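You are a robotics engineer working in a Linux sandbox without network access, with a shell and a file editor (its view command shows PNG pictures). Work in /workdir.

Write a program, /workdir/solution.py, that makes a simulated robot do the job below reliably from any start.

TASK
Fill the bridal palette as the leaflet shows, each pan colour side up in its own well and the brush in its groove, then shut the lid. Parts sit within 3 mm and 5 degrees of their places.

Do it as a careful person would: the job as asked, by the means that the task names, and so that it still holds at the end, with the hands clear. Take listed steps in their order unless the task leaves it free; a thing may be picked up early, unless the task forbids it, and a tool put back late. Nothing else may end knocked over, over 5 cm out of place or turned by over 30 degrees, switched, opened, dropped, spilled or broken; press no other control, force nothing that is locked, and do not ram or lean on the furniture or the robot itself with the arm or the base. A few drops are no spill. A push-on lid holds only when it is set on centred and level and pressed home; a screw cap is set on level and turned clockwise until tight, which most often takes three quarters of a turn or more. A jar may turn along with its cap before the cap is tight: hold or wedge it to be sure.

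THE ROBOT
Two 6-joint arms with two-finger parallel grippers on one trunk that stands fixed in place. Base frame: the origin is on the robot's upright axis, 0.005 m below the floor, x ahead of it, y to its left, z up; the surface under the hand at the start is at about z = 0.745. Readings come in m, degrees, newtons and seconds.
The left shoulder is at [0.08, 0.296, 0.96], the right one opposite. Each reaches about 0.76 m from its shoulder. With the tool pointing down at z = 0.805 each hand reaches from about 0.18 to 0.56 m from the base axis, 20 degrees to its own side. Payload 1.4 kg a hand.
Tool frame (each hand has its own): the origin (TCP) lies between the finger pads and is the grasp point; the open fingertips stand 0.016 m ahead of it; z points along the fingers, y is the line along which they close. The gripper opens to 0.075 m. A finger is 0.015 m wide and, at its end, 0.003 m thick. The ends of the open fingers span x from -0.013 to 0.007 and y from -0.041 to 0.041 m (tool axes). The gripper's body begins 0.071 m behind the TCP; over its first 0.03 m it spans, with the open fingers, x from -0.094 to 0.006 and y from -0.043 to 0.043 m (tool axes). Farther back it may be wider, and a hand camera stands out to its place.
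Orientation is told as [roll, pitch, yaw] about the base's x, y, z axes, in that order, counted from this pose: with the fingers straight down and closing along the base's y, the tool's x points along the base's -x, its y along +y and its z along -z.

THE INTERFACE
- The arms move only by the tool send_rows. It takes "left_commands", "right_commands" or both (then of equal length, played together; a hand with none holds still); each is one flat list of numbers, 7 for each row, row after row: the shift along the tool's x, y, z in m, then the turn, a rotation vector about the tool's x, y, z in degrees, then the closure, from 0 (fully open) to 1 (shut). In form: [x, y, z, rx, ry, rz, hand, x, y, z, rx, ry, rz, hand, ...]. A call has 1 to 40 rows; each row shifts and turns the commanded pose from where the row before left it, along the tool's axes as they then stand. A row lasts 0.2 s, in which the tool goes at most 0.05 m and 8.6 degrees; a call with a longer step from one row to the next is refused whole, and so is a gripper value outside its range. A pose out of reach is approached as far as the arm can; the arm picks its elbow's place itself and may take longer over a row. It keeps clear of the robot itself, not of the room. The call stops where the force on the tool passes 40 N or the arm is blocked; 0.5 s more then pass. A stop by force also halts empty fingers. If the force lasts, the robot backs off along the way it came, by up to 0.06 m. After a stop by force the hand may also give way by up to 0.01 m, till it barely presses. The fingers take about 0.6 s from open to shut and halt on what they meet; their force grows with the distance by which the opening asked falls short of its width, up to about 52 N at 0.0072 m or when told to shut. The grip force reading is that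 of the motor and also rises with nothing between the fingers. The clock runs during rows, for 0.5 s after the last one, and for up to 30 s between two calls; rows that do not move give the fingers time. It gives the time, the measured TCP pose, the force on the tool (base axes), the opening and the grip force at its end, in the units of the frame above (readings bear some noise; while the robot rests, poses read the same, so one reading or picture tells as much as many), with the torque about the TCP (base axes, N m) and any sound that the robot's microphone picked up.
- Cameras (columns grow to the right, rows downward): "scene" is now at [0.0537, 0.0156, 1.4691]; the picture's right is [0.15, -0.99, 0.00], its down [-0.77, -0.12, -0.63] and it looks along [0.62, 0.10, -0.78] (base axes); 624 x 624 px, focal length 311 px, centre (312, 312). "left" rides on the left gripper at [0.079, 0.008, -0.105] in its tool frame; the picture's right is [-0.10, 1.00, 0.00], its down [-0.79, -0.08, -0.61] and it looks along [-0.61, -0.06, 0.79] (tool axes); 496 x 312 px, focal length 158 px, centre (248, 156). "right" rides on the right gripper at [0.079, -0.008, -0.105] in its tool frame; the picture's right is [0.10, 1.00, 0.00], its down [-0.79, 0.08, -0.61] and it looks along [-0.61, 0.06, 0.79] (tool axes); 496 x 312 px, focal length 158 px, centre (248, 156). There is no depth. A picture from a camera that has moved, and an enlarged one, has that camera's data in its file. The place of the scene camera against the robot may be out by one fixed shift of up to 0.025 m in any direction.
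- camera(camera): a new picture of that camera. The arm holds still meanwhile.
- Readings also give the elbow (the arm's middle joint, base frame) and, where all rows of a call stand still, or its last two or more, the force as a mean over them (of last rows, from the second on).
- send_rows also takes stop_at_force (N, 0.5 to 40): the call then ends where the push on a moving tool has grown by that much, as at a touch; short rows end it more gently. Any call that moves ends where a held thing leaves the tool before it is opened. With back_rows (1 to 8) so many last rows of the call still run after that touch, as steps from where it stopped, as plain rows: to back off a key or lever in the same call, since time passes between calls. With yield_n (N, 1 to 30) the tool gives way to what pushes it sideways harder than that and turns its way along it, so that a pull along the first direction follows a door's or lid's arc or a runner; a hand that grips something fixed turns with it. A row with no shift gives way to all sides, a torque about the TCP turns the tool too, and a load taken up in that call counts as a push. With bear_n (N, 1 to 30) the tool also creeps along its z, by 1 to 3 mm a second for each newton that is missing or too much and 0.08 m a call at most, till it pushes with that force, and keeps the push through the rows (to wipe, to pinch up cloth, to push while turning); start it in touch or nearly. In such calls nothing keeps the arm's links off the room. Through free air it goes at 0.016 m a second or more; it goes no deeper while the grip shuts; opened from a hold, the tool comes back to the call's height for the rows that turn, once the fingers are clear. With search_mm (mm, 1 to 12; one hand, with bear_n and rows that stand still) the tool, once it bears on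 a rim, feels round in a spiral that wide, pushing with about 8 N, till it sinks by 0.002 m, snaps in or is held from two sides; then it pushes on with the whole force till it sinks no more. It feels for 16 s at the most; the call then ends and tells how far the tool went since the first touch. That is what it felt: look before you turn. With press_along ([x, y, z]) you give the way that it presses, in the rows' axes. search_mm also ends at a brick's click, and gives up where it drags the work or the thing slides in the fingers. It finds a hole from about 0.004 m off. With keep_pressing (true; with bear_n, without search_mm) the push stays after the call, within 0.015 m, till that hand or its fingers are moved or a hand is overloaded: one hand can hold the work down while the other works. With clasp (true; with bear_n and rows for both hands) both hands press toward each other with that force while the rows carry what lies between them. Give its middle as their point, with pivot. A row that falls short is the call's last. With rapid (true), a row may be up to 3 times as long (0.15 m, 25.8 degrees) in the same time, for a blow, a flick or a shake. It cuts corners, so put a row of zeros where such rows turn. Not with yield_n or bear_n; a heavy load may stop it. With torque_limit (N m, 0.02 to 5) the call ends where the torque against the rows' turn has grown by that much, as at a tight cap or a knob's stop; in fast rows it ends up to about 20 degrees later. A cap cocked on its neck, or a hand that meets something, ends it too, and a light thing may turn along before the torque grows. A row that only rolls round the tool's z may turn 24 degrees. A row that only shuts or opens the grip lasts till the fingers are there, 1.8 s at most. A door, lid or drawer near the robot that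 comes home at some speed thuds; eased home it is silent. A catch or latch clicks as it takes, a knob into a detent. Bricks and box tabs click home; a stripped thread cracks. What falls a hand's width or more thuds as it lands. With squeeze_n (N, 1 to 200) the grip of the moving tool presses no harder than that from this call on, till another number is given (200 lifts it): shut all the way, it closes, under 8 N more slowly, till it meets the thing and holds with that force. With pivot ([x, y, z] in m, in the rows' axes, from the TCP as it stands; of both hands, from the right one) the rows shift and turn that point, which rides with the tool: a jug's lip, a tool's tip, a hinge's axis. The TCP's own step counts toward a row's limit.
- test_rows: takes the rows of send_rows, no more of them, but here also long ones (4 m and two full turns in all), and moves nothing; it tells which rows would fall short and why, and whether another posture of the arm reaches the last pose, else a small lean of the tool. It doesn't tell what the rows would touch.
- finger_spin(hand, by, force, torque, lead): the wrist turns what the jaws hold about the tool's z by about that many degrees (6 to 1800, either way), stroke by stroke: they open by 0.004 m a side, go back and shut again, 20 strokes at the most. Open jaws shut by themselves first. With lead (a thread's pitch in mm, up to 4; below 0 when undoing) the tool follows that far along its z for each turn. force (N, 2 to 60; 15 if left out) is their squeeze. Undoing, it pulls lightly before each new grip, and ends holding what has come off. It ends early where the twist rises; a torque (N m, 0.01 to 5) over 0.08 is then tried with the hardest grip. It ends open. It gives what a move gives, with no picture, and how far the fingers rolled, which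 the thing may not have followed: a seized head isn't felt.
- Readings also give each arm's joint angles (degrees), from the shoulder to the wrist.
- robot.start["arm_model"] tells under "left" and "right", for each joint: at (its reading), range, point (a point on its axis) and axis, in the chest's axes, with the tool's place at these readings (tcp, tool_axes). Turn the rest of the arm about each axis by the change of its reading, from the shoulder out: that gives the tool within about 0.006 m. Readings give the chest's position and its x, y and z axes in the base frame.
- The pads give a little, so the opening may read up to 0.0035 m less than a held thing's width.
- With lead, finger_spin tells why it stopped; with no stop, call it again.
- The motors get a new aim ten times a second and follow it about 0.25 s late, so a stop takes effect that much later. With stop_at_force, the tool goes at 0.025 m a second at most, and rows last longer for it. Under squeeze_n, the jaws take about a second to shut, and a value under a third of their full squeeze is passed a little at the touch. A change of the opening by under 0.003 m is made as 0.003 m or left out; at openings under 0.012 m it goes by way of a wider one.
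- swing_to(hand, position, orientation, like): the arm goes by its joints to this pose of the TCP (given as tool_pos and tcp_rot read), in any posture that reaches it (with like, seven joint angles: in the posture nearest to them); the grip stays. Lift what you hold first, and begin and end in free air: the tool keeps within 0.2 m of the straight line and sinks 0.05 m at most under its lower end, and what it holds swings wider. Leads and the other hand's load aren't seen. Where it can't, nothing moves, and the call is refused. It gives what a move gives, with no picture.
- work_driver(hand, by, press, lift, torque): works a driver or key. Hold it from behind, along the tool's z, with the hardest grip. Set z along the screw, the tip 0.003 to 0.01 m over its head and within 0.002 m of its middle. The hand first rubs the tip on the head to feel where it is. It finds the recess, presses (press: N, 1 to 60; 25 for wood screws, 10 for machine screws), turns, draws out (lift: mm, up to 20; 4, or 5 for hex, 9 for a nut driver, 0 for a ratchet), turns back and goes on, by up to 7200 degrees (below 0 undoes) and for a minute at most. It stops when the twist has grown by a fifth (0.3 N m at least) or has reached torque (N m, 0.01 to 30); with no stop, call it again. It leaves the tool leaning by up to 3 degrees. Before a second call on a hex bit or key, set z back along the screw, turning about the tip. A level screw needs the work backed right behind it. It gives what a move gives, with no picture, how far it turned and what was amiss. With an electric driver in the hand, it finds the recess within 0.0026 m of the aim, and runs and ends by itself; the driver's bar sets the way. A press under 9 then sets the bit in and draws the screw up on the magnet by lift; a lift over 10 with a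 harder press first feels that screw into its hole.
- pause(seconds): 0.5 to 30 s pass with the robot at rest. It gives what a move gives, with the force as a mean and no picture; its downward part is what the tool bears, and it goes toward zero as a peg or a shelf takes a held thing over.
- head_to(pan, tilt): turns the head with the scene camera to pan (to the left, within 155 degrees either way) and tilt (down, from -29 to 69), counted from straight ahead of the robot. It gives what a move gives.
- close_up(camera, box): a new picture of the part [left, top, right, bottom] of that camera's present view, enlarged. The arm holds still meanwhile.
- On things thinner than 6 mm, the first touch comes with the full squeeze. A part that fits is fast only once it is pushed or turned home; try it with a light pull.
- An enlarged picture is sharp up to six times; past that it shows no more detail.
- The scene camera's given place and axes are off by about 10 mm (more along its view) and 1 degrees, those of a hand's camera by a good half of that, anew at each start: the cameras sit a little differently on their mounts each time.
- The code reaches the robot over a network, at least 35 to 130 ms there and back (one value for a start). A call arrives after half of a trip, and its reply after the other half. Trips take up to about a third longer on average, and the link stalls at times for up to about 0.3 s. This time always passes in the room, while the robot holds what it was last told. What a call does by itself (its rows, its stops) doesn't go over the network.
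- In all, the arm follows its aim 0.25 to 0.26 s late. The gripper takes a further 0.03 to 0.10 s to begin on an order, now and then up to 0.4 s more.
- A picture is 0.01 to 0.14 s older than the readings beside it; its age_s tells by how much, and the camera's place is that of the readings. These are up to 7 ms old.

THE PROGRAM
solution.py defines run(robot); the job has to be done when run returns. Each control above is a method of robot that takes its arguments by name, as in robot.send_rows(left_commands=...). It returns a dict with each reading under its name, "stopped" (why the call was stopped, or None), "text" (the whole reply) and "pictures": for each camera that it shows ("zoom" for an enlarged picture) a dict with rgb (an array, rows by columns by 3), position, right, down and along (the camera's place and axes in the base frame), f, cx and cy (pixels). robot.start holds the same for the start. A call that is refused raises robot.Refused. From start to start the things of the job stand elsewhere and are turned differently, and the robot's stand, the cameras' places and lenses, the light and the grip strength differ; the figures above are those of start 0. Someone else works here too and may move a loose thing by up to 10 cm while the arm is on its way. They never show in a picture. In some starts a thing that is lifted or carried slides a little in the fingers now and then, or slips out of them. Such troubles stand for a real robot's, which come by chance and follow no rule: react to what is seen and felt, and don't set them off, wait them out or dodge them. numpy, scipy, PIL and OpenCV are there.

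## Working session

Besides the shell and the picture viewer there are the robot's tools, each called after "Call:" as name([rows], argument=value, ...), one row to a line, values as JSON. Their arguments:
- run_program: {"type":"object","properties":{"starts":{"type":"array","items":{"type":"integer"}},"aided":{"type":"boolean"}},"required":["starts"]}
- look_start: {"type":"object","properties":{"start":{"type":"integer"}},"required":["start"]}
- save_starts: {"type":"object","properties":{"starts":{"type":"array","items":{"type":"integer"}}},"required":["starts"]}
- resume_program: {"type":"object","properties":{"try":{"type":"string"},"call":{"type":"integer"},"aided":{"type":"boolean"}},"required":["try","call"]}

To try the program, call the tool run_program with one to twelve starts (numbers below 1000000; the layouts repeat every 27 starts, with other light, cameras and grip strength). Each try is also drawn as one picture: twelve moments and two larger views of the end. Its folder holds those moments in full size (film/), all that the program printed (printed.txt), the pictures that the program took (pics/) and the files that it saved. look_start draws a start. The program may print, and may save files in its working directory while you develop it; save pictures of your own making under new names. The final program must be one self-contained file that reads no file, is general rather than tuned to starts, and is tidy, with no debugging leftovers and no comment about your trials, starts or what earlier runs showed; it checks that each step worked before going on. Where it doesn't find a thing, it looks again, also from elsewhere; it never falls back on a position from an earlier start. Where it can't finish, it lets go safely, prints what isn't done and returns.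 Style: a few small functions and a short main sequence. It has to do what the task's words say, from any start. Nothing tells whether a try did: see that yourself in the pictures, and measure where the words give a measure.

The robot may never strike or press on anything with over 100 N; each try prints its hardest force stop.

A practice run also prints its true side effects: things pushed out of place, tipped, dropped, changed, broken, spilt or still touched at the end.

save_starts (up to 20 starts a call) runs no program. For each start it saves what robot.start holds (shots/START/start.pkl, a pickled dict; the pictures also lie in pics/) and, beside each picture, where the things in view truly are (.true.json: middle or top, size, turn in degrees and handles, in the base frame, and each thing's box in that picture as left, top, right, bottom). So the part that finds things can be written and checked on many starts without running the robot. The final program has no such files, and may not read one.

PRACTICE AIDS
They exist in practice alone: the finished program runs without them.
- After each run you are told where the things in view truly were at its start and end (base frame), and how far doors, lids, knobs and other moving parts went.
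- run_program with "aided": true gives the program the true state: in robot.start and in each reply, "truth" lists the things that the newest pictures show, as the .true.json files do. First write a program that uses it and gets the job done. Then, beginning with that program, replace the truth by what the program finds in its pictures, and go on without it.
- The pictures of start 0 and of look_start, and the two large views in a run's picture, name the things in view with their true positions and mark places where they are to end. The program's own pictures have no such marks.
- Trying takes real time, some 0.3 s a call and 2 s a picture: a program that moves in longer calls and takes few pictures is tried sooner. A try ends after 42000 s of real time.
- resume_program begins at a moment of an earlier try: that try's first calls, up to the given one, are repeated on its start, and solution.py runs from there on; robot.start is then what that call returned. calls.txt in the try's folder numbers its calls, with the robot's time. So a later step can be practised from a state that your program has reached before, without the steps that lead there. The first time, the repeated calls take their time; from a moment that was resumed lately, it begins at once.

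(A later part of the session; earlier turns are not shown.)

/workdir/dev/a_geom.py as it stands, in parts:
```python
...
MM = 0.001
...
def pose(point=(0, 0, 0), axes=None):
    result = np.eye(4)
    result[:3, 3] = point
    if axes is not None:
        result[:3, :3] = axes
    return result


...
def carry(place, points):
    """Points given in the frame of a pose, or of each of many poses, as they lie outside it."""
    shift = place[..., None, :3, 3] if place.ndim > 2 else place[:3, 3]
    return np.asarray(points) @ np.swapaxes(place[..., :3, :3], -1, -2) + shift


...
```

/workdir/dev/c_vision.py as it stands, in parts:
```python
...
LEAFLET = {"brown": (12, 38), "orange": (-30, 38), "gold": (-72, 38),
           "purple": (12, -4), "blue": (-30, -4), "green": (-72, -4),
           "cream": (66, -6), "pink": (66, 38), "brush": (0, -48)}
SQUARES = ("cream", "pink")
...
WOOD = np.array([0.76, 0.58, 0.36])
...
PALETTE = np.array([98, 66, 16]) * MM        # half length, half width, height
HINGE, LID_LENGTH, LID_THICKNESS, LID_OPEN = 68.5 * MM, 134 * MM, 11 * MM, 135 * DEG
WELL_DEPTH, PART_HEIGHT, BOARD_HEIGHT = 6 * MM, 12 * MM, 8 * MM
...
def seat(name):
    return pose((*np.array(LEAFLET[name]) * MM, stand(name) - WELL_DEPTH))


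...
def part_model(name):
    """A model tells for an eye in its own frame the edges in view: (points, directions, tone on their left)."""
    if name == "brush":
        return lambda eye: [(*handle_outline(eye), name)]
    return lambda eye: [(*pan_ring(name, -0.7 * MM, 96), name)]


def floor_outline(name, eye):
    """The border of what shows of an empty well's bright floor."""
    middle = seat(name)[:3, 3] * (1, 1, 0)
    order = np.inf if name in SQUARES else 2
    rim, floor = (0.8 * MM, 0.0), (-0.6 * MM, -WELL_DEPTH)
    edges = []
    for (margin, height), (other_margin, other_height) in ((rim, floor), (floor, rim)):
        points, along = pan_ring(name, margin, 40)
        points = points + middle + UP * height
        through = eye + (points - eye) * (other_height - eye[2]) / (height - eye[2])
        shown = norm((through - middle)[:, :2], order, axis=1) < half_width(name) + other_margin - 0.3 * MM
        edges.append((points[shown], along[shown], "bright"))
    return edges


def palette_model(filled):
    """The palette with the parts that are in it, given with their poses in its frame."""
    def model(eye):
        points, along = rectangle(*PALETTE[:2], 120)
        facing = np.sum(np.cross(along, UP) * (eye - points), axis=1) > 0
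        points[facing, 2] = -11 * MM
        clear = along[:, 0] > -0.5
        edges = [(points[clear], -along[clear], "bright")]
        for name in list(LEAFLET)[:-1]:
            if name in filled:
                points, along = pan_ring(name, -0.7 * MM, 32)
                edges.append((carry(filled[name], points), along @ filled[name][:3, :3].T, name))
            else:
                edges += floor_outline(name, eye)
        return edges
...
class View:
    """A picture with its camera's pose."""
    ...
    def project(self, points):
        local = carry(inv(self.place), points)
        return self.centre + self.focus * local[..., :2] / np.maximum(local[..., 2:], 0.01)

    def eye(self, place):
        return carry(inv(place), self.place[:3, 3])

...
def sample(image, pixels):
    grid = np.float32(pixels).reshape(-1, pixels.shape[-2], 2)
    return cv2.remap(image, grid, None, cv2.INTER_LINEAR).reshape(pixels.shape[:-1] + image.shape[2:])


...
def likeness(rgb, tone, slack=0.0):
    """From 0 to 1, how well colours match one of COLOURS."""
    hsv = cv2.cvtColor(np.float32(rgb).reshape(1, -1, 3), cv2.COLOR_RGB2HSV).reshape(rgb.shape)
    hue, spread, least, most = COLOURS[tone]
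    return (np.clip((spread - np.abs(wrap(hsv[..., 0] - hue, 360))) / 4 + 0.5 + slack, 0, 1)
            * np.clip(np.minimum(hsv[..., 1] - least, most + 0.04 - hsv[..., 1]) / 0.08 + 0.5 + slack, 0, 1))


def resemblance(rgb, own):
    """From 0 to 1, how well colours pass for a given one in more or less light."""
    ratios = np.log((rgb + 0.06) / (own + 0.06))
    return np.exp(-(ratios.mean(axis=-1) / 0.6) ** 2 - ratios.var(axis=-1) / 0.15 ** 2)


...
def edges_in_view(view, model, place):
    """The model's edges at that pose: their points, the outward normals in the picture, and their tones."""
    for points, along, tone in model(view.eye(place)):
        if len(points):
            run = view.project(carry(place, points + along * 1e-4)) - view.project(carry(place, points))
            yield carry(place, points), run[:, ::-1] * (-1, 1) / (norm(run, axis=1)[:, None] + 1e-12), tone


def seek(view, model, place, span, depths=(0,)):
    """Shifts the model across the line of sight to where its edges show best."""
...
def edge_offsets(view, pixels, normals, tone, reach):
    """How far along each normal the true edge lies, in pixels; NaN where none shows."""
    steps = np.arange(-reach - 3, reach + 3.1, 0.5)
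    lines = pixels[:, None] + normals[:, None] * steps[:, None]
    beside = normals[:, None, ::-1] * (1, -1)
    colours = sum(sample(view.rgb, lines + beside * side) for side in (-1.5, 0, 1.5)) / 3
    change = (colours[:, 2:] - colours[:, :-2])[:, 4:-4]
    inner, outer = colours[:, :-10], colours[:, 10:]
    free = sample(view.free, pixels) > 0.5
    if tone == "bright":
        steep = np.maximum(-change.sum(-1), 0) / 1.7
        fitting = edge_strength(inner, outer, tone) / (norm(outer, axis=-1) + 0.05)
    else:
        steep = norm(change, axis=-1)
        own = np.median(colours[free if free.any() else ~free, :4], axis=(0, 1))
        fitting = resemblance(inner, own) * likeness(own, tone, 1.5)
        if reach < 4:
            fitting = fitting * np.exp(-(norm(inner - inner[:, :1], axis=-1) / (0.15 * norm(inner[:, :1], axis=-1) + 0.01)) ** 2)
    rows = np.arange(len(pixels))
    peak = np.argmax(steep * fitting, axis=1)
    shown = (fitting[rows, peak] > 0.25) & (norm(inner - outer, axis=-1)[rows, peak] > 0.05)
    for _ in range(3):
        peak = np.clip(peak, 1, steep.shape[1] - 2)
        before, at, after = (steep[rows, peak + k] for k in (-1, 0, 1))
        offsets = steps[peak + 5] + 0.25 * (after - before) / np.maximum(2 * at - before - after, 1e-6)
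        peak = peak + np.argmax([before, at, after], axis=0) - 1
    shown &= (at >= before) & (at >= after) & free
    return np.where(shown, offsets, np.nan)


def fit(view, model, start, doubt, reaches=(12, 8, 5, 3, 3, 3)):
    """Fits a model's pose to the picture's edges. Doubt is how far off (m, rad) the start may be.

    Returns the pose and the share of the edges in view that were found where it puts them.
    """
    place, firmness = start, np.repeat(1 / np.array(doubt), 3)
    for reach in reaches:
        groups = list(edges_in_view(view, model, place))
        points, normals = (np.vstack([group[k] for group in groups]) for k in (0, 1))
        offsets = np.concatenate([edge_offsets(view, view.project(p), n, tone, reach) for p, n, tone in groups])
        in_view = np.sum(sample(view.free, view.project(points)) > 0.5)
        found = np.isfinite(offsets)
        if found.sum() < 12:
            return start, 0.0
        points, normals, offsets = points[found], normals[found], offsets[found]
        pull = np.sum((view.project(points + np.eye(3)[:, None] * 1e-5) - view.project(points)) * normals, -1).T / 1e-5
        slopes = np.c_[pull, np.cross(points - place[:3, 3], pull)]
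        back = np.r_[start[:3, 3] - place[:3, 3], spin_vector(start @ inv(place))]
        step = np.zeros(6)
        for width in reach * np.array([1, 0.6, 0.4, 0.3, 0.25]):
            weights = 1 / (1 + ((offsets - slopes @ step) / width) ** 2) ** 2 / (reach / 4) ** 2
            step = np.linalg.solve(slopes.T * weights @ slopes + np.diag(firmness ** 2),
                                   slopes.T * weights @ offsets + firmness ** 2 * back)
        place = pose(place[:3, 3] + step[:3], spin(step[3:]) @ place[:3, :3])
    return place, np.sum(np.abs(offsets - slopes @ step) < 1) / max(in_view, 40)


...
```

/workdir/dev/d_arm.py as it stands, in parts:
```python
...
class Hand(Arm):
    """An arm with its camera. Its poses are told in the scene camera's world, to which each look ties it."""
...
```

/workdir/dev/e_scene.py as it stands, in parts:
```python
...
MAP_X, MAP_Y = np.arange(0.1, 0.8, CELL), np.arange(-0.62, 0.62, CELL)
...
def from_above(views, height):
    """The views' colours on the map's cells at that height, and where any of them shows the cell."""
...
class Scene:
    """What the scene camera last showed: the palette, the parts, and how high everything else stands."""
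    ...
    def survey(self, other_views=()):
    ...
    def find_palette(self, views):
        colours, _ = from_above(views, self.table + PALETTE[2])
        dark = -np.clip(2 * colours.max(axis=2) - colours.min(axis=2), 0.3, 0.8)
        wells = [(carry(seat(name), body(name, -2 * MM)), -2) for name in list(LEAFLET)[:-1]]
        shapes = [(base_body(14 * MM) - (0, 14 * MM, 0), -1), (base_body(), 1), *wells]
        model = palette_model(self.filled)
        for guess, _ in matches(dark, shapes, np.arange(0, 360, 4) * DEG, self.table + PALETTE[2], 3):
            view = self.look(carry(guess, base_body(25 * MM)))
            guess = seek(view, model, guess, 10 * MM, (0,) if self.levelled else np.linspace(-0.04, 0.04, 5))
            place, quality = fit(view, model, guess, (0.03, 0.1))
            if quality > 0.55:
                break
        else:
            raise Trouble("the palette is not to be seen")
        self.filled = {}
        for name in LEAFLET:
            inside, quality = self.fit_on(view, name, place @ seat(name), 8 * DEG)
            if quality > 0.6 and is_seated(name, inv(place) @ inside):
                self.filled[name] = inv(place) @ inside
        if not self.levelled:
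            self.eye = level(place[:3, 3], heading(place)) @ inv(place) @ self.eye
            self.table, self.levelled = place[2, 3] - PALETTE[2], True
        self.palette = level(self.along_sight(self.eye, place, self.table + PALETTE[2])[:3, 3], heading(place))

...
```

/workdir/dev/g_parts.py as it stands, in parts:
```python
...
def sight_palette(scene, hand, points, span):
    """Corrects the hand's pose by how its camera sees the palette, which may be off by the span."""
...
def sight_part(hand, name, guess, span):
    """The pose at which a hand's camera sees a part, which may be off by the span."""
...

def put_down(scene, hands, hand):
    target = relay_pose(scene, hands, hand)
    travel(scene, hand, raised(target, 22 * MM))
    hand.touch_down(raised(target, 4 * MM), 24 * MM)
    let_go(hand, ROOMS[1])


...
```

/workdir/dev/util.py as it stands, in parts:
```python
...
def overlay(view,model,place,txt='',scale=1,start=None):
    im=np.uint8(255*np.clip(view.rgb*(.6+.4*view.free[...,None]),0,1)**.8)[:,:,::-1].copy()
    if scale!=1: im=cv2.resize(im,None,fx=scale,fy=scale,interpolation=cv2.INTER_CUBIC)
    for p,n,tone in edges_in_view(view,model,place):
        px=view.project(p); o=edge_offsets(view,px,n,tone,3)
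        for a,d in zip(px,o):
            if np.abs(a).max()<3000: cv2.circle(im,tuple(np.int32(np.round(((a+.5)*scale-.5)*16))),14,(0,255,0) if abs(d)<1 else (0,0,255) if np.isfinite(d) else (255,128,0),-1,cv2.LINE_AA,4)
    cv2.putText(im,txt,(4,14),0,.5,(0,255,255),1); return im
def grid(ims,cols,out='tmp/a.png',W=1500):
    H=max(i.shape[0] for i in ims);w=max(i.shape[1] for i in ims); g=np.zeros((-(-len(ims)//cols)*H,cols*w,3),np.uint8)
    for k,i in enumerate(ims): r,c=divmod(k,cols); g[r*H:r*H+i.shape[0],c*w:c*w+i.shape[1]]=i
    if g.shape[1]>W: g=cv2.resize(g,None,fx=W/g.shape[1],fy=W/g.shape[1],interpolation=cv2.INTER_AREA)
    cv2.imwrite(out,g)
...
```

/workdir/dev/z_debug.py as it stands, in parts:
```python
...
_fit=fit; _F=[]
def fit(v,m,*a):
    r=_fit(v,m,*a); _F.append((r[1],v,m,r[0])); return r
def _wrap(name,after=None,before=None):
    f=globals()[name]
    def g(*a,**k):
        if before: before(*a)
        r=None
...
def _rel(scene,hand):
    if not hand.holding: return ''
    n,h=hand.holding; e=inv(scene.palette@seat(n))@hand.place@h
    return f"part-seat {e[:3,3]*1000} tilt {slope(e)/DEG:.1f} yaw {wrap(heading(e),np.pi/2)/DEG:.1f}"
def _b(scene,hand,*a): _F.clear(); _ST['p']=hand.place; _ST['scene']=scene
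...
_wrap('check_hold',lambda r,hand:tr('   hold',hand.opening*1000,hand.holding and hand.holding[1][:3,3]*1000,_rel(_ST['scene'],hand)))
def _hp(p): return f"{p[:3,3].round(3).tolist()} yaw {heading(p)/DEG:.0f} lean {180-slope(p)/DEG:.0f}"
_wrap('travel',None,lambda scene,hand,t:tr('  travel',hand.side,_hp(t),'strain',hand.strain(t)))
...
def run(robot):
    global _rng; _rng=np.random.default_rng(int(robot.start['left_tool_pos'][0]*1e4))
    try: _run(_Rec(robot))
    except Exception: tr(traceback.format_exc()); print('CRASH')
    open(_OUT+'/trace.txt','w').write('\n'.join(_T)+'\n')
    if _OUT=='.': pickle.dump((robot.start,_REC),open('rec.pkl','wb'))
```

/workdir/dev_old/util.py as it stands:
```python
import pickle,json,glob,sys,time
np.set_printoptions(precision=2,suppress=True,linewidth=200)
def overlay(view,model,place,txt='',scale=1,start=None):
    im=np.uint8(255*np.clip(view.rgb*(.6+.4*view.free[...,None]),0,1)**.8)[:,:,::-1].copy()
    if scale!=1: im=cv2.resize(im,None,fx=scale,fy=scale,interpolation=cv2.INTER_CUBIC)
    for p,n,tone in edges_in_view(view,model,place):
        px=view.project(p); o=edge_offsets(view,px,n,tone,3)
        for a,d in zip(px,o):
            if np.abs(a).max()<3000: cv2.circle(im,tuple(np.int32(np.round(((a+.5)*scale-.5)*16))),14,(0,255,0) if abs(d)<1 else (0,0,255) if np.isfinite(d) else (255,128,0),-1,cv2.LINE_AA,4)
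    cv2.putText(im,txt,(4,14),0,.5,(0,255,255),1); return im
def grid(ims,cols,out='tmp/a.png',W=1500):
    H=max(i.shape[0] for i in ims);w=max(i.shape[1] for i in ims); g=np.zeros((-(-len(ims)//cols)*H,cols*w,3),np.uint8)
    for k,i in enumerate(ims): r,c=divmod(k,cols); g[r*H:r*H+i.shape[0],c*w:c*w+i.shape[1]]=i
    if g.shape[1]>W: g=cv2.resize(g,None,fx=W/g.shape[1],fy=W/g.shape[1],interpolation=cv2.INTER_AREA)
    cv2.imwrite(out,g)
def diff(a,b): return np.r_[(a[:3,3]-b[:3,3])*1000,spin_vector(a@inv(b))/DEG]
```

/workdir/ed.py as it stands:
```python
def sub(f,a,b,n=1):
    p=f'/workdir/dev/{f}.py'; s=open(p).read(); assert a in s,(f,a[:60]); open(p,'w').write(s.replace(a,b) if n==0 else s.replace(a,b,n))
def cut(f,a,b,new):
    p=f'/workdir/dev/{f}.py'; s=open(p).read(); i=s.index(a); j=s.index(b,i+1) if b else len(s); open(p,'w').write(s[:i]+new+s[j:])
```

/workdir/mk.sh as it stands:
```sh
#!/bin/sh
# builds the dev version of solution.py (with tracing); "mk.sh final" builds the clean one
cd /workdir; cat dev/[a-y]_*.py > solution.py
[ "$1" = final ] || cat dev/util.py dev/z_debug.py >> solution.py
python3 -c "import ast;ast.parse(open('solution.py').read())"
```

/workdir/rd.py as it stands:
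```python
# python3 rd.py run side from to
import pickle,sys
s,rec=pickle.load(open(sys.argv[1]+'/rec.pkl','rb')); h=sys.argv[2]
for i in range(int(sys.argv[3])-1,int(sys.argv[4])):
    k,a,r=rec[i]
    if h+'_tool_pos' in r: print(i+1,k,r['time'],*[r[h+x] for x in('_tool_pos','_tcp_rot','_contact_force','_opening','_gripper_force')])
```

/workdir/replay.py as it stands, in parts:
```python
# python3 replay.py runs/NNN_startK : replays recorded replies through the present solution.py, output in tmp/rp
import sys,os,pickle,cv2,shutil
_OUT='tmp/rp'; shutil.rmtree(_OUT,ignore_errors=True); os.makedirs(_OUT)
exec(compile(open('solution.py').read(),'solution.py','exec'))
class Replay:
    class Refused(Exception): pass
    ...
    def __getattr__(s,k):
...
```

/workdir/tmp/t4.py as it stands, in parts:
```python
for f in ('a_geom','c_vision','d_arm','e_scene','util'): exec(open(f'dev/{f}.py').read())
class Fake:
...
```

```bash
cd /workdir; cat > sm.py <<'E'
# short summary of traces: python3 sm.py runs/011_*
import sys,re
for d in sys.argv[1:]:
    L=open(d+'/trace.txt').read().split('\n'); print('==',d); cur=''; last=''
    for l in L:
        l=re.sub(r' +',' ',l); n,_,t=l.partition(' ')
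        if t.startswith(('PART','DRAW','LID')): cur=n+' '+t.replace('PART ','')
        elif t.startswith('travel'): w=t.split(); cur+=f' {w[1][0].upper()}{w[8]}'
        elif t.startswith('put_down'): cur+=' DOWN'
        elif t.startswith('pal q') and 'part-seat' in t: last=t.split('part-seat')[1]
        elif t.startswith(('touch','NOTE')): cur+=' '+t
        elif t.startswith('let_go'): cur+=last; last=''
        elif t.startswith('TROUBLE'): cur+=' !!'+n+t[7:70]; last=''
        elif t.startswith('survey'):
            m=re.search(r'missing (\[.*?\]) filled (\d)',t); print(cur,'->',m[2],m[1] if m[1]!='[]' else '',t[t.index('TRUE'):] if 'TRUE' in t else t[7:t.index('missing')] if 'DRAW' in cur or not cur else ''); cur=''
        elif not l.startswith('[') or 'Traceback' in l: cur+='\n'+l
    print(cur)
E
python3 sm.py runs/011_*
```

```text
== runs/011_start0
 -> 0 ['brush'] pal [0.47, 0.055, 0.774] -77.73 
[9] DRAW to [0.37, 0.019] -90.00 via [0.42, 0.043] -85.91 L0 -> 0 ['brush'] pal [0.387, 0.019, 0.774] -89.09 
[24] brown R32 R30 touch False [-0.8 1.3 8.32] tilt 0.0 yaw -39.8 -> 1 ['brush'] TRUE brown [ 0.7 -0.2 0. ] 0
[52] orange L12 L15 touch True [ 0.97 -0.74 8.32] tilt 0.1 yaw 40.2 -> 2 ['brush'] TRUE orange [0.7 0.5 0. ] 0
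[79] gold R19 R21 touch True [ 3.64 -0.38 4.96] tilt 0.0 yaw 40.0 -> 3 ['brush'] TRUE gold [0.7 1.3 0. ] 0
[106] purple L12 L15 !![121] the palette is not where it was -> 3 ['brush'] TRUE gold [0.7 1.3 0. ] 0
[126] purple L15 !![133] the palette is not where it was -> 3 ['brush'] TRUE gold [0.7 1.3 0. ] 0
[138] purple L15 !![145] the palette is not where it was -> 3 ['purple', 'brush'] TRUE gold [0.7 1.3 0. ] 0
[150] purple L15 !![155] the palette is not where it was -> 3  TRUE gold [0.7 1.3 0. ] 0
[160] blue L15 !![165] the palette is not where it was -> 3 ['brush'] TRUE gold [0.7 1.3 0. ] 0
[170] blue L15 !![179] the palette is not where it was -> 3 ['brush'] TRUE gold [0.7 1.3 0. ] 0
[184] blue L15 !![191] the palette is not where it was -> 3 ['brush'] TRUE gold [0.7 1.3 0. ] 0
[196] blue L15 !![203] the palette is not where it was -> 3 ['brush'] TRUE gold [0.7 1.3 0. ] 0
[208] green L15 !![215] the palette is not where it was -> 3  TRUE gold [0.7 1.3 0. ] 0
[220] green L15 !![227] the palette is not where it was -> 3 ['brush'] TRUE gold [0.7 1.3 0. ] 0
[232] green L15 !![239] the palette is not where it was -> 3 ['brush'] TRUE gold [0.7 1.3 0. ] 0
[244] green L15 !![251] the palette is not where it was -> 3 ['purple', 'brush'] TRUE gold [0.7 1.3 0. ] 0
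[256] cream L15 !![263] the palette is not where it was -> 3 ['brush'] TRUE gold [0.7 1.3 0. ] 0
[268] cream L15 !![277] the palette is not where it was -> 3 ['brush'] TRUE gold [0.7 1.3 0. ] 0
[282] cream L15 !![289] the palette is not where it was -> 3 ['brush'] TRUE gold [0.7 1.3 0. ] 0
[294] cream L15 !![299] the palette is not where it was

== runs/011_start18
 -> 0  pal [0.512, 0.019, 0.777] -96.73 
[9] DRAW to [0.38, 0.001] -90.00 via [0.45, 0.007] -94.49 L16 -> 0  pal [0.393, 0.005, 0.777] -89.65 
[25] brown R15 R15 touch True [-0.21 1.26 6.37] tilt 0.1 yaw 39.9 !![53] the palette is not to be seen !![58] the palette is not to be seen !![63] the palette is not to be seen !![68] the palette is not to be seen !![73] the palette is not to be seen !![78] the palette is not to be seen !![83] the palette is not to be seen !![88] the palette is not to be seen !![93] the palette is not to be seen !![98] the palette is not to be seen !![103] the palette is not to be seen !![108] the palette is not to be seen !![113] the palette is not to be seen !![118] the palette is not to be seen !![123] the palette is not to be seen !![128] the palette is not to be seen !![133] the palette is not to be seen !![138] the palette is not to be seen

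== runs/011_start22
 -> 0  pal [0.521, -0.159, 0.77] 108.83 
[9] DRAW to [0.32, -0.081] -80.00 via [0.3, -0.153] -100.00 R0 -> 0  pal [0.332, -0.095, 0.77] -83.26 
[26] brown R14 R15 touch False [0.35 0.87 9.01] tilt 0.3 yaw 40.0 -> 1  TRUE brown [-0.3 -0.1 0. ] 0
[59] orange L10 L15 touch True [-1.29 3.44 5.9 ] tilt 0.3 yaw -39.4 !![89] the palette is not to be seen !![94] the palette is not to be seen !![99] the palette is not to be seen !![104] the palette is not to be seen !![109] the palette is not to be seen !![114] the palette is not to be seen !![119] the palette is not to be seen !![124] the palette is not to be seen !![129] the palette is not to be seen !![134] the palette is not to be seen !![139] the palette is not to be seen !![144] the palette is not to be seen !![149] the palette is not to be seen !![154] the palette is not to be seen !![159] the palette is not to be seen !![164] the palette is not to be seen !![169] the palette is not to be seen

== runs/011_start3
 -> 0  pal [0.462, -0.096, 0.759] -79.76 
[14] DRAW to [0.36, -0.072] -90.00 via [0.41, -0.084] -83.18 R0 -> 0  pal [0.372, -0.072, 0.759] -89.88 
[29] brown R14 R15 touch True [ 0.21 -2.45 6.5 ] tilt 0.2 yaw -10.5 -> 1  TRUE brown [0. 0. 0.] 0
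[57] orange L11 L15 touch False [-2.49 0.95 5.48] tilt 0.4 yaw -20.1 -> 1  TRUE orange [-1. 0. 3.] 15
[84] orange L16 L21 touch False [ 0.27 -0.34 6.39] tilt 0.3 yaw 10.0 -> 2  TRUE orange [0. 0. 0.] 0
[122] gold R18 R18 touch False [-2.25 1.76 7.32] tilt 0.1 yaw -29.8 -> 3  TRUE gold [0. 0. 0.] 0
[159] purple L12 L15 !![176] the palette is not where it was -> 3 ['purple'] TRUE gold [0. 0. 0.] 0
[180] purple L15 !![189] the palette is not where it was -> 3 ['purple'] TRUE gold [0. 0. 0.] 0
[193] purple L15 !![204] the palette is not where it was -> 3 ['purple'] TRUE gold [0. 0. 0.] 0
[208] purple L15 !![219] the palette is not where it was -> 3 ['purple'] TRUE gold [0. 0. 0.] 0
[223] blue L15 touch False [-2.55 -0.16 8.18] tilt 0.1 yaw -30.3 -> 4  TRUE purple [ 0. -1. 0.] 0
[245] blue L15 L15 touch True [ 0.57 -2.77 6.72] tilt 0.2 yaw -40.0 -> 5  TRUE blue [0. 0. 0.] 0
[277] green L12 L15 !![291] the palette is not where it was -> 5 ['green'] TRUE blue [0. 0. 0.] 0
[297] green L15 !![299] the palette is not where it was -> 5 ['green'] TRUE blue [0. 0. 0.] 0
[305] green L15 !![307] the palette is not where it was -> 5 ['green'] TRUE blue [0. 0. 0.] 0
[313] green L15 !![315] the palette is not where it was -> 5 ['green'] TRUE blue [0. 0. 0.] 0
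[321] cream L15 !![323] the palette is not where it was -> 5 ['green'] TRUE blue [0. 0. 0.] 0
[329] cream L15 !![331] the palette is not where it was -> 5 ['green'] TRUE blue [0. 0. 0.] 0
[337] cream L15 !![339] the palette is not where it was -> 5 ['green'] TRUE blue [0. 0. 0.] 0
[345] cream L15 !![347] the palette is not where it was -> 5 ['green'] TRUE blue [0. 0. 0.] 0
[353] pink L15 !![355] the palette is not where it was
```

```bash
cd /workdir
rm -f tmp/a.png; python3 - <<'E'
import cv2,glob,numpy as np
exec(open('dev/util.py').read())
ims=[cv2.imread(f) for f in ['runs/011_start0/d121_pal.jpg','runs/011_start3/d176_pal.jpg','runs/011_start3/d299_pal.jpg']]
for n,i in((18,50),(22,86),(0,6)):
    s,rec=pickle.load(open(f'runs/011_start{n}/rec.pkl','rb'))
    ims.append(cv2.resize(cv2.imdecode(rec[i][2]['pictures']['zoom']['rgb'],1)[:,:,::-1],(496,496))[60:-60] )
grid(ims,3)
E
```

```text
(no output)
```

View /workdir/tmp/a.png

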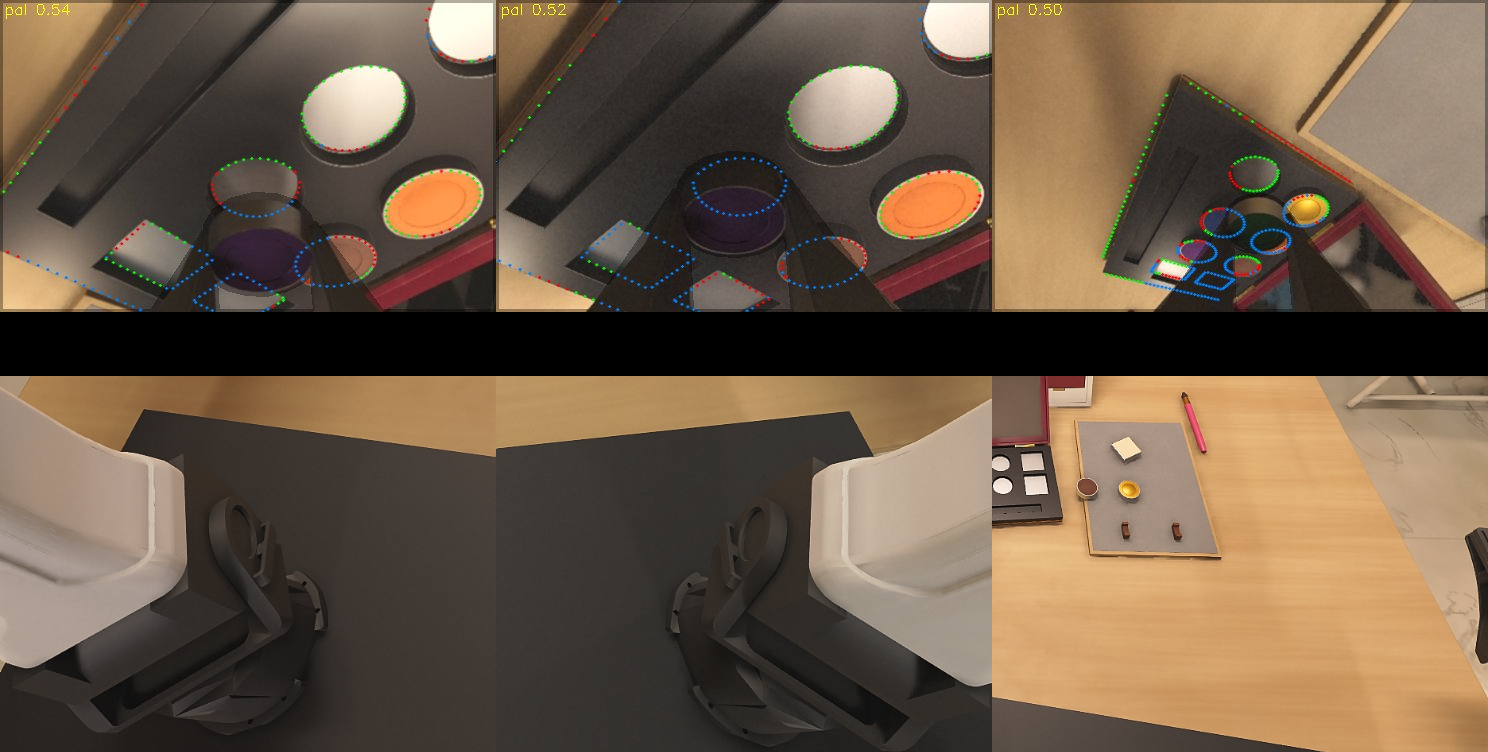

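```bash
cd /workdir && python3 - <<'E'
from ed import *
sub('z_debug',"r=_fit(v,m,*a); _F.append((r[1],v,m,r[0])); return r","""r=_fit(v,m,*a); _F.append((r[1],v,m,r[0])); return r
_DS=[]; _lk=Hand.look
def _look(h,p): _ST['view']=_lk(h,p); return _ST['view']
Hand.look=_look
def _ds(kind,hand,**k): v=_ST['view']; _DS.append(dict(kind=kind,i=len(_REC),eye=v.place,free=np.packbits(v.free>0),gains=hand.camera.gains,side=hand.side,**k))""")
sub('z_debug',"def _hp(p)","""_wrap('sight_palette',lambda r,scene,hand,p,s:_ds('pal',hand,guess=scene.palette,span=s,filled=dict(scene.filled)))
_wrap('sight_part',lambda r,hand,n,g,s:_ds(n,hand,guess=g,span=s,held=bool(hand.holding)))
def _hp(p)""")
sub('z_debug',"    if _OUT=='.'","    pickle.dump(_DS,open(_OUT+'/ds.pkl','wb'))\n    if _OUT=='.'")
E
./mk.sh; nproc; sed -i "s|_OUT='tmp/rp';|_OUT=os.environ.get('OUT','tmp/rp');|" replay.py; for n in 0 3 18 22; do (OUT=tmp/rp$n python3 replay.py runs/011_start$n; cp tmp/rp$n/ds.pkl runs/011_start$n/; tail -n 2 tmp/rp$n/trace.txt) & done; wait
cat > dsl.py <<'E'
import glob
for f in sorted(glob.glob('dev/[a-y]_*.py'))+['dev/util.py']: exec(compile(open(f).read(),f,'exec'))
def load(pats,kind=lambda k:True):
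    for pat in pats:
      for d in sorted(glob.glob(pat)):
        s,rec=pickle.load(open(d+'/rec.pkl','rb'))
        for e in pickle.load(open(d+'/ds.pkl','rb')):
            if not kind(e['kind']): continue
            p=dict(rec[e['i']-1][2]['pictures']['zoom']); p['rgb']=cv2.imdecode(p['rgb'],1)
            v=View(p,e['eye'],e['gains']); v.free=np.float32(np.unpackbits(e['free'])[:v.free.size].reshape(v.free.shape))
            e['view']=v; e['tag']=d[5:].replace('start','')+':'+str(e['i']); yield e
E
cat > tmp/cal.py <<'E'
exec(open('dsl.py').read())
from scipy.optimize import least_squares
# joint linear calibration: offsets = pose + sum(param*effect)
keys=['Rrim','Rfloor','Zfloor','Srim','Sfloor','sqx','sqy1','sqy2','pitchx','pitchy','side','front','sideF','frontF','powder','panz']
H=np.zeros((len(keys),)*2); b=np.zeros(len(keys)); Q=[]; found={}
for e in load(['runs/011_*'],lambda k:k=='pal'):
    v=e['view']; m=palette_model(e['filled']); g=seek(v,m,e['guess'],e['span'],np.linspace(-1,1,5)*e['span']); X,q=fit(v,m,g,(.03,.1),(20,14,10,7,5,3,3,3))
    if q<.45: continue
    J=[];K=[];O=[]
    for P,n,tone in edges_in_view(v,m,X):
        o=edge_offsets(v,v.project(P),n,tone,4); L=carry(inv(X),P); fr=sample(v.free,v.project(P))>.5
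        pull=np.sum((v.project(P+np.eye(3)[:,None]*1e-5)-v.project(P))*n,-1).T/1e-5; pl=pull@X[:3,:3]*MM
        for l,p,pp,oo,w,f in zip(L,pl,pull,o,P,fr):
            k=dict.fromkeys(keys,0); nm=min(list(LEAFLET)[:-1],key=lambda s:norm(seat(s)[:2,3]-l[:2])); r=(l-seat(nm)[:3,3])*(1,1,0)
            r=r/norm(r) if nm not in SQUARES else np.sign(r)*(np.abs(r)>np.abs(r).max()-1e-7)
            if abs(l[0])>.0975: kk='side'+'F'*bool(l[2]<-.001); k[kk]=p[0]*np.sign(l[0])
            elif l[1]<-.0655: kk='front'+'F'*bool(l[2]<-.001); k[kk]=-p[1]
            elif tone!='bright': kk='powder'; k[kk]=p@r; k['panz']=p[2]
            else:
                kk='RS'[nm in SQUARES]+('rim' if l[2]>-.001 else 'floor'); k[kk]=p@r
                if l[2]<-.001: k['Zfloor']=p[2]
                if nm in SQUARES: k['sqx']=p[0]; k['sqy1' if nm=='cream' else 'sqy2']=p[1]
                else: k['pitchy']=p[1]*(LEAFLET[nm][1]>0)
            if f: found.setdefault(kk,[]).append(abs(oo)<1.5)
            if np.isfinite(oo): J.append(np.r_[pp,np.cross(w-X[:3,3],pp)]); K.append(list(k.values())); O.append(oo)
    J,K,O=map(np.array,(J,K,O)); w=1/(1+(O/2)**2); J*=w[:,None];K*=w[:,None];O*=w
    R=K-J@np.linalg.lstsq(J,K,rcond=None)[0]; H+=R.T@R; b+=R.T@O
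print(dict(zip(keys,np.linalg.solve(H+np.eye(len(keys)),b).round(2).tolist()))); print({k:(len(v),round(float(np.mean(v)),2)) for k,v in found.items()})
E
python3 tmp/cal.py
```

```text
2
[133] TROUBLE the palette is not to be seen
[138] TROUBLE the palette is not to be seen
[164] TROUBLE the palette is not to be seen
[169] TROUBLE the palette is not to be seen
[299]    pal q 0.54 corr [ 0.  0.  0.  0. -0.  0.] part-seat [-1.21 -1.56 22.35] tilt 0.5 yaw 39.8
[299] TROUBLE the palette is not where it was
[355]    pal q 0.49 corr [ 0.  0.  0. -0.  0.  0.] part-seat [ 0.7  -1.36 44.  ] tilt 0.2 yaw -30.5
[355] TROUBLE the palette is not where it was
{'Rrim': -0.11, 'Rfloor': -0.34, 'Zfloor': 0.42, 'Srim': 0.07, 'Sfloor': -0.22, 'sqx': -0.74, 'sqy1': -0.03, 'sqy2': 0.05, 'pitchx': 0.0, 'pitchy': 0.09, 'side': -0.08, 'front': -0.08, 'sideF': -0.39, 'frontF': -1.18, 'powder': 0.0, 'panz': -0.19}
{'side': (2644, 0.66), 'frontF': (1737, 0.5), 'Rrim': (4661, 0.91), 'Rfloor': (8819, 0.84), 'Srim': (2100, 0.73), 'Sfloor': (2320, 0.89), 'sideF': (577, 0.55), 'front': (215, 0.8), 'powder': (5826, 0.75)}
```

```bash
cd /workdir && python3 - <<'E'
from ed import *
sub('c_vision','"cream": (66, -6), "pink": (66, 38)','"cream": (65.2, -6), "pink": (65.2, 38)')
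sub('c_vision','rim, floor = (0.8 * MM, 0.0), (-0.6 * MM, -WELL_DEPTH)','rim, floor = (0.75 * MM, 0.0), (-0.9 * MM, 0.4 * MM - WELL_DEPTH)')
sub('c_vision','''        points[facing, 2] = -11 * MM
        clear = along[:, 0] > -0.5
''','''        clear = ~facing & (along[:, 0] > -0.5)
''')
sub('c_vision','''    return place, np.sum(np.abs(offsets - slopes @ step) < 1) / max(in_view, 40)''','''    close = np.abs(offsets - slopes @ step) < np.clip(0.5 * MM * norm(pull, axis=1), 1, 2)
    return place, close.sum() / max(in_view, 40)''')
sub('e_scene','''        colours, _ = from_above(views, self.table + PALETTE[2])
''','''        colours, shown = from_above(views, self.table + PALETTE[2])
        colours[~shown | (MAP_X < 0.22)[:, None]] = WOOD
''')
sub('e_scene','''                self.filled[name] = inv(place) @ inside''','''                self.filled[name] = pose((inv(place) @ inside + seat(name))[:3, 3] / 2)''')
E
cat > tmp/ev.py <<'E'
exec(open('dsl.py').read())
# re-evaluates hand-camera fits on recorded pictures; shows the worst
class H:
    holding=None; place=np.eye(4)
    def look(s,p): return s.v
    def correct(s,p): pass
_fit=fit; F=[]
def fit(v,m,*a): r=_fit(v,m,*a); F.append((r[1],m,r[0])); return r
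R={}; W=[]
for e in load(sys.argv[2:],lambda k:sys.argv[1] in('all',k) or (sys.argv[1]=='parts' and k!='pal')):
    h=H(); h.v=e['view']; F.clear()
    try:
        if e['kind']=='pal':
            class S: palette=e['guess']; filled=e['filled']; lid=LID_OPEN
            sight_palette(S,h,None,e['span'])
        else: sight_part(h,e['kind'],e['guess'],e['span'])
    except Trouble: pass
    q,m,X=max(F,key=lambda x:x[0]); k=e['kind']+('W' if e['span']>.02 else ''); R.setdefault(k,[]).append(q); W.append((q,k,e['tag'],overlay(h.v,m,X,f"{e['tag']} {k} {q:.2f}"))); W.sort(key=lambda x:x[0]); del W[60:]
for k,v in sorted(R.items()): print(k,len(v),np.percentile(v,[0,10,50]))
seen=set(); ims=[]
for q,k,t,im in W:
    if (k,t.split(':')[0]) not in seen: seen.add((k,t.split(':')[0])); ims.append(im)
grid(ims[:9],3)
E
cat > tmp/sv.py <<'E'
exec(open('dsl.py').read())
# re-runs the first survey of recorded runs
import replay
ims=[]
for d in sys.argv[1:]:
    r=replay.Replay(d); r.rec=[x for x in r.rec if x[1].get('camera')=='scene']; s=Scene(r)
    f=s.fit_on
    def fo(v,n,g,t):
        X,q=f(v,n,g,t)
        if t>.2 and n=='brush': print(n,X[:3,3],round(q,2)); c=np.int32(v.project(X[:3,3]))*3; ims.append(overlay(v,part_model(n),X,scale=3)[max(0,c[1]-150):c[1]+150,max(0,c[0]-150):c[0]+150])
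        return X,q
    s.fit_on=fo; s.survey()
grid(ims,5)
E
rm -f tmp/a.png; python3 tmp/sv.py runs/011_* && cp tmp/a.png tmp/b.png; python3 tmp/ev.py all 'runs/011_*'
```

```text
brush [ 0.65 -0.27  0.77] 0.0
brush [ 0.67 -0.26  0.77] 0.0
brush [ 0.59 -0.28  0.77] 0.0
brush [ 0.56 -0.2   0.78] 0.0
brush [ 0.56 -0.21  0.78] 0.19
brush [ 0.51 -0.2   0.78] 0.0
brush [ 0.44 -0.42  0.77] 0.41
brush [ 0.44 -0.39  0.77] 0.68
brush [ 0.44 -0.44  0.77] 0.33
brush [ 0.4  -0.32  0.76] 0.44
brush [ 0.35 -0.28  0.76] 0.23
brush [ 0.42 -0.35  0.76] 0.23
blue 5 [0.96 0.97 1.  ]
blueW 1 [1. 1. 1.]
brown 19 [0.77 0.82 0.92]
brownW 4 [0.77 0.84 1.  ]
gold 11 [0.73 0.86 0.93]
goldW 2 [0.99 0.99 0.99]
green 4 [0.89 0.89 0.9 ]
greenW 1 [1. 1. 1.]
orange 20 [0.64 0.72 0.9 ]
orangeW 4 [1. 1. 1.]
pal 96 [0.71 0.74 0.85]
palW 45 [0.67 0.76 0.82]
purple 27 [0.73 0.8  0.88]
purpleW 2 [1. 1. 1.]
```

View /workdir/tmp/a.png

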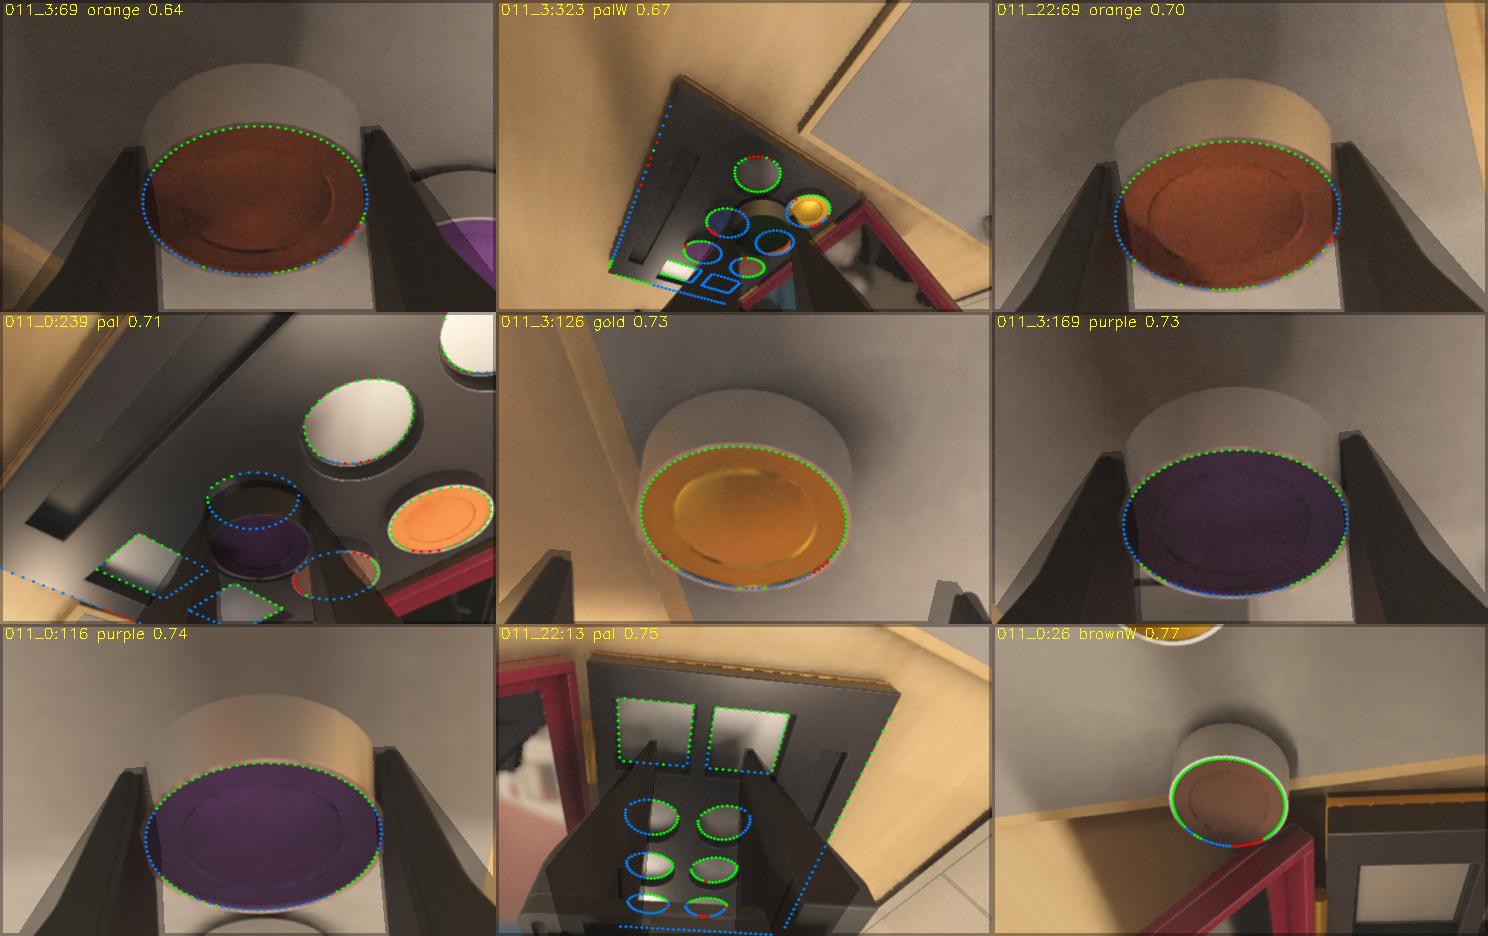

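View /workdir/tmp/b.png

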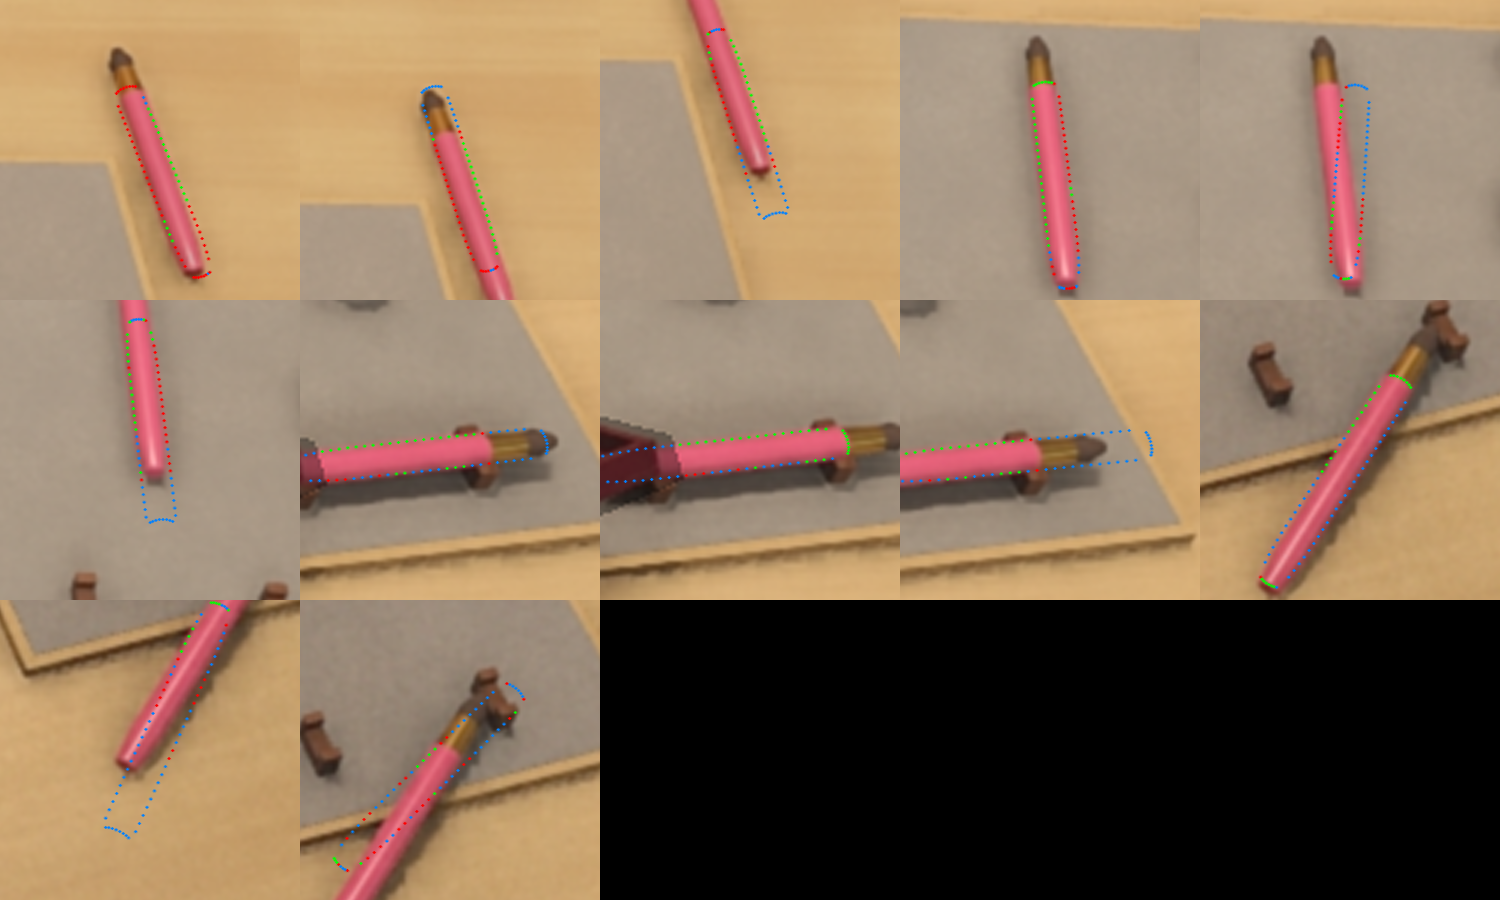

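```bash
cd /workdir && python3 - <<'E'
from ed import *
cut('c_vision','        own = np.median(colours[free','    rows = np.arange','''        inside = colours[:, :len(steps) // 2 - 2]
        inside = inside[(likeness(inside, tone, 1.5) > 0.5) & free[:, None]]
        if len(inside) < 20:
            return np.full(len(pixels), np.nan)
        fitting = resemblance(inner, np.median(inside, axis=0))
        if reach < 4 and tone != "brush":
            deepest = inner[:, :1]
            fitting = fitting * np.exp(-(norm(inner - deepest, axis=-1) / (0.15 * norm(deepest, axis=-1) + 0.02)) ** 2)
''')
sub('c_vision','(norm(inner - outer, axis=-1)[rows, peak] > 0.05)','((norm(inner - outer, axis=-1) - 0.04 * norm(inner, axis=-1))[rows, peak] > 0.012)')
E
python3 tmp/sv.py runs/011_*;  python3 tmp/ev.py parts 'runs/011_*'; sed -n 3,12p runs/011_start22/trace.txt; python3 rd.py runs/011_start22 right 14 22; rm -f tmp/a.png; ls runs/011_start22/film; python3 - <<'E'
import cv2,glob,numpy as np
d='runs/011_start22/'; f=sorted(glob.glob(d+'d*map.jpg'))
cv2.imwrite('tmp/a.png',np.vstack([cv2.imread(x) for x in f[:2]]))
E
```

```text
brush [ 0.65 -0.27  0.77] 0.67
brush [ 0.67 -0.26  0.77] 0.47
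brush [ 0.59 -0.28  0.77] 0.46
brush [ 0.56 -0.2   0.78] 0.61
brush [ 0.56 -0.2   0.78] 0.57
brush [ 0.51 -0.2   0.78] 0.33
brush [ 0.44 -0.41  0.77] 0.67
brush [ 0.44 -0.39  0.77] 1.0
brush [ 0.44 -0.43  0.77] 0.46
brush [ 0.4  -0.32  0.76] 0.4
brush [ 0.36 -0.27  0.76] 0.41
brush [ 0.42 -0.35  0.76] 0.47
blue 5 [0.99 0.99 1.  ]
blueW 1 [1. 1. 1.]
brown 19 [0.81 0.84 0.95]
brownW 4 [0.84 0.89 1.  ]
gold 11 [0.68 0.71 0.93]
goldW 2 [1. 1. 1.]
green 4 [0.91 0.91 0.94]
greenW 1 [1. 1. 1.]
orange 20 [0.72 0.77 0.96]
orangeW 4 [1. 1. 1.]
purple 27 [0.76 0.86 0.91]
purpleW 2 [1. 1. 1.]
[9] survey pal [0.521, -0.159, 0.77] 108.83 missing [] filled 0 [] None
[9] DRAW to [0.32, -0.081] -80.00 via [0.3, -0.153] -100.00
[9]   travel right [0.483, -0.097, 0.834] yaw -71 lean 0 strain 0.79
[11]    pal q 0.99 corr [-15.1   4.6  16.4   2.6   2.    4. ] 
[13]    pal q 0.68 corr [-0.6  1.3 -1.2  0.   0.2  0.2] 
[21]    let_go moved [-0.4 -2.8 53.8 -0.4  0.3 -0.4] 18.70 None
[26] survey pal [0.332, -0.095, 0.77] -83.26 missing [] filled 0 [] None
[26] PART brown
[26]   travel right [0.534, -0.408, 0.837] yaw -10 lean 14 strain 0.04
[28]    part q 1.00 corr [-5.7  1.9  1.8 -3.9  2.4 -0.3] tilt 4.6 tip [ 2.77  0.75 65.1 ]
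14 send_rows 17.3 [0.4992, -0.1084, 0.7676] [1.1, -3.2, -75.3] [0.6, 0.7, 4.8] 0.0399 0.0
15 send_rows 18.1 [0.499, -0.1077, 0.7686] [1.1, -3.1, -75.2] [0.7, -0.5, 1.9] 0.0399 0.1
16 send_rows 20.6 [0.4994, -0.1077, 0.7687] [1.2, -3.1, -75.2] [1.3, 0.2, 0.0] 0.0066 27.8
17 send_rows 29.2 [0.3629, -0.1601, 0.7714] [1.3, -0.6, 93.9] [-3.7, -4.5, 6.9] 0.0067 28.7
18 send_rows 29.9 [0.3629, -0.1601, 0.7714] [1.4, -0.6, 93.9] [-4.6, -4.0, 6.8] 0.0067 28.5
19 send_rows 30.7 [0.3634, -0.1616, 0.7721] [1.3, -0.4, 93.7] [1.5, 0.3, 1.3] 0.0067 28.4
20 send_rows 31.8 [0.3617, -0.1627, 0.7726] [1.8, -0.2, 93.5] [-1.3, 0.0, 0.9] 0.0186 0.0
21 send_rows 34.0 [0.3626, -0.1628, 0.8252] [1.7, -0.2, 93.5] [0.0, 0.1, -2.2] 0.0187 0.0
22 send_rows 38.9 [0.2555, -0.4811, 0.9362] [0.2, 0.7, 0.0] [-2.7, 2.6, -1.9] 0.0187 0.0
00_0s.png
01_13s.png
02_29s.png
03_46s.png
04_57s.png
05_69s.png
06_75s.png
07_90s.png
08_101s.png
09_112s.png
10_124s.png
11_134s.png
```

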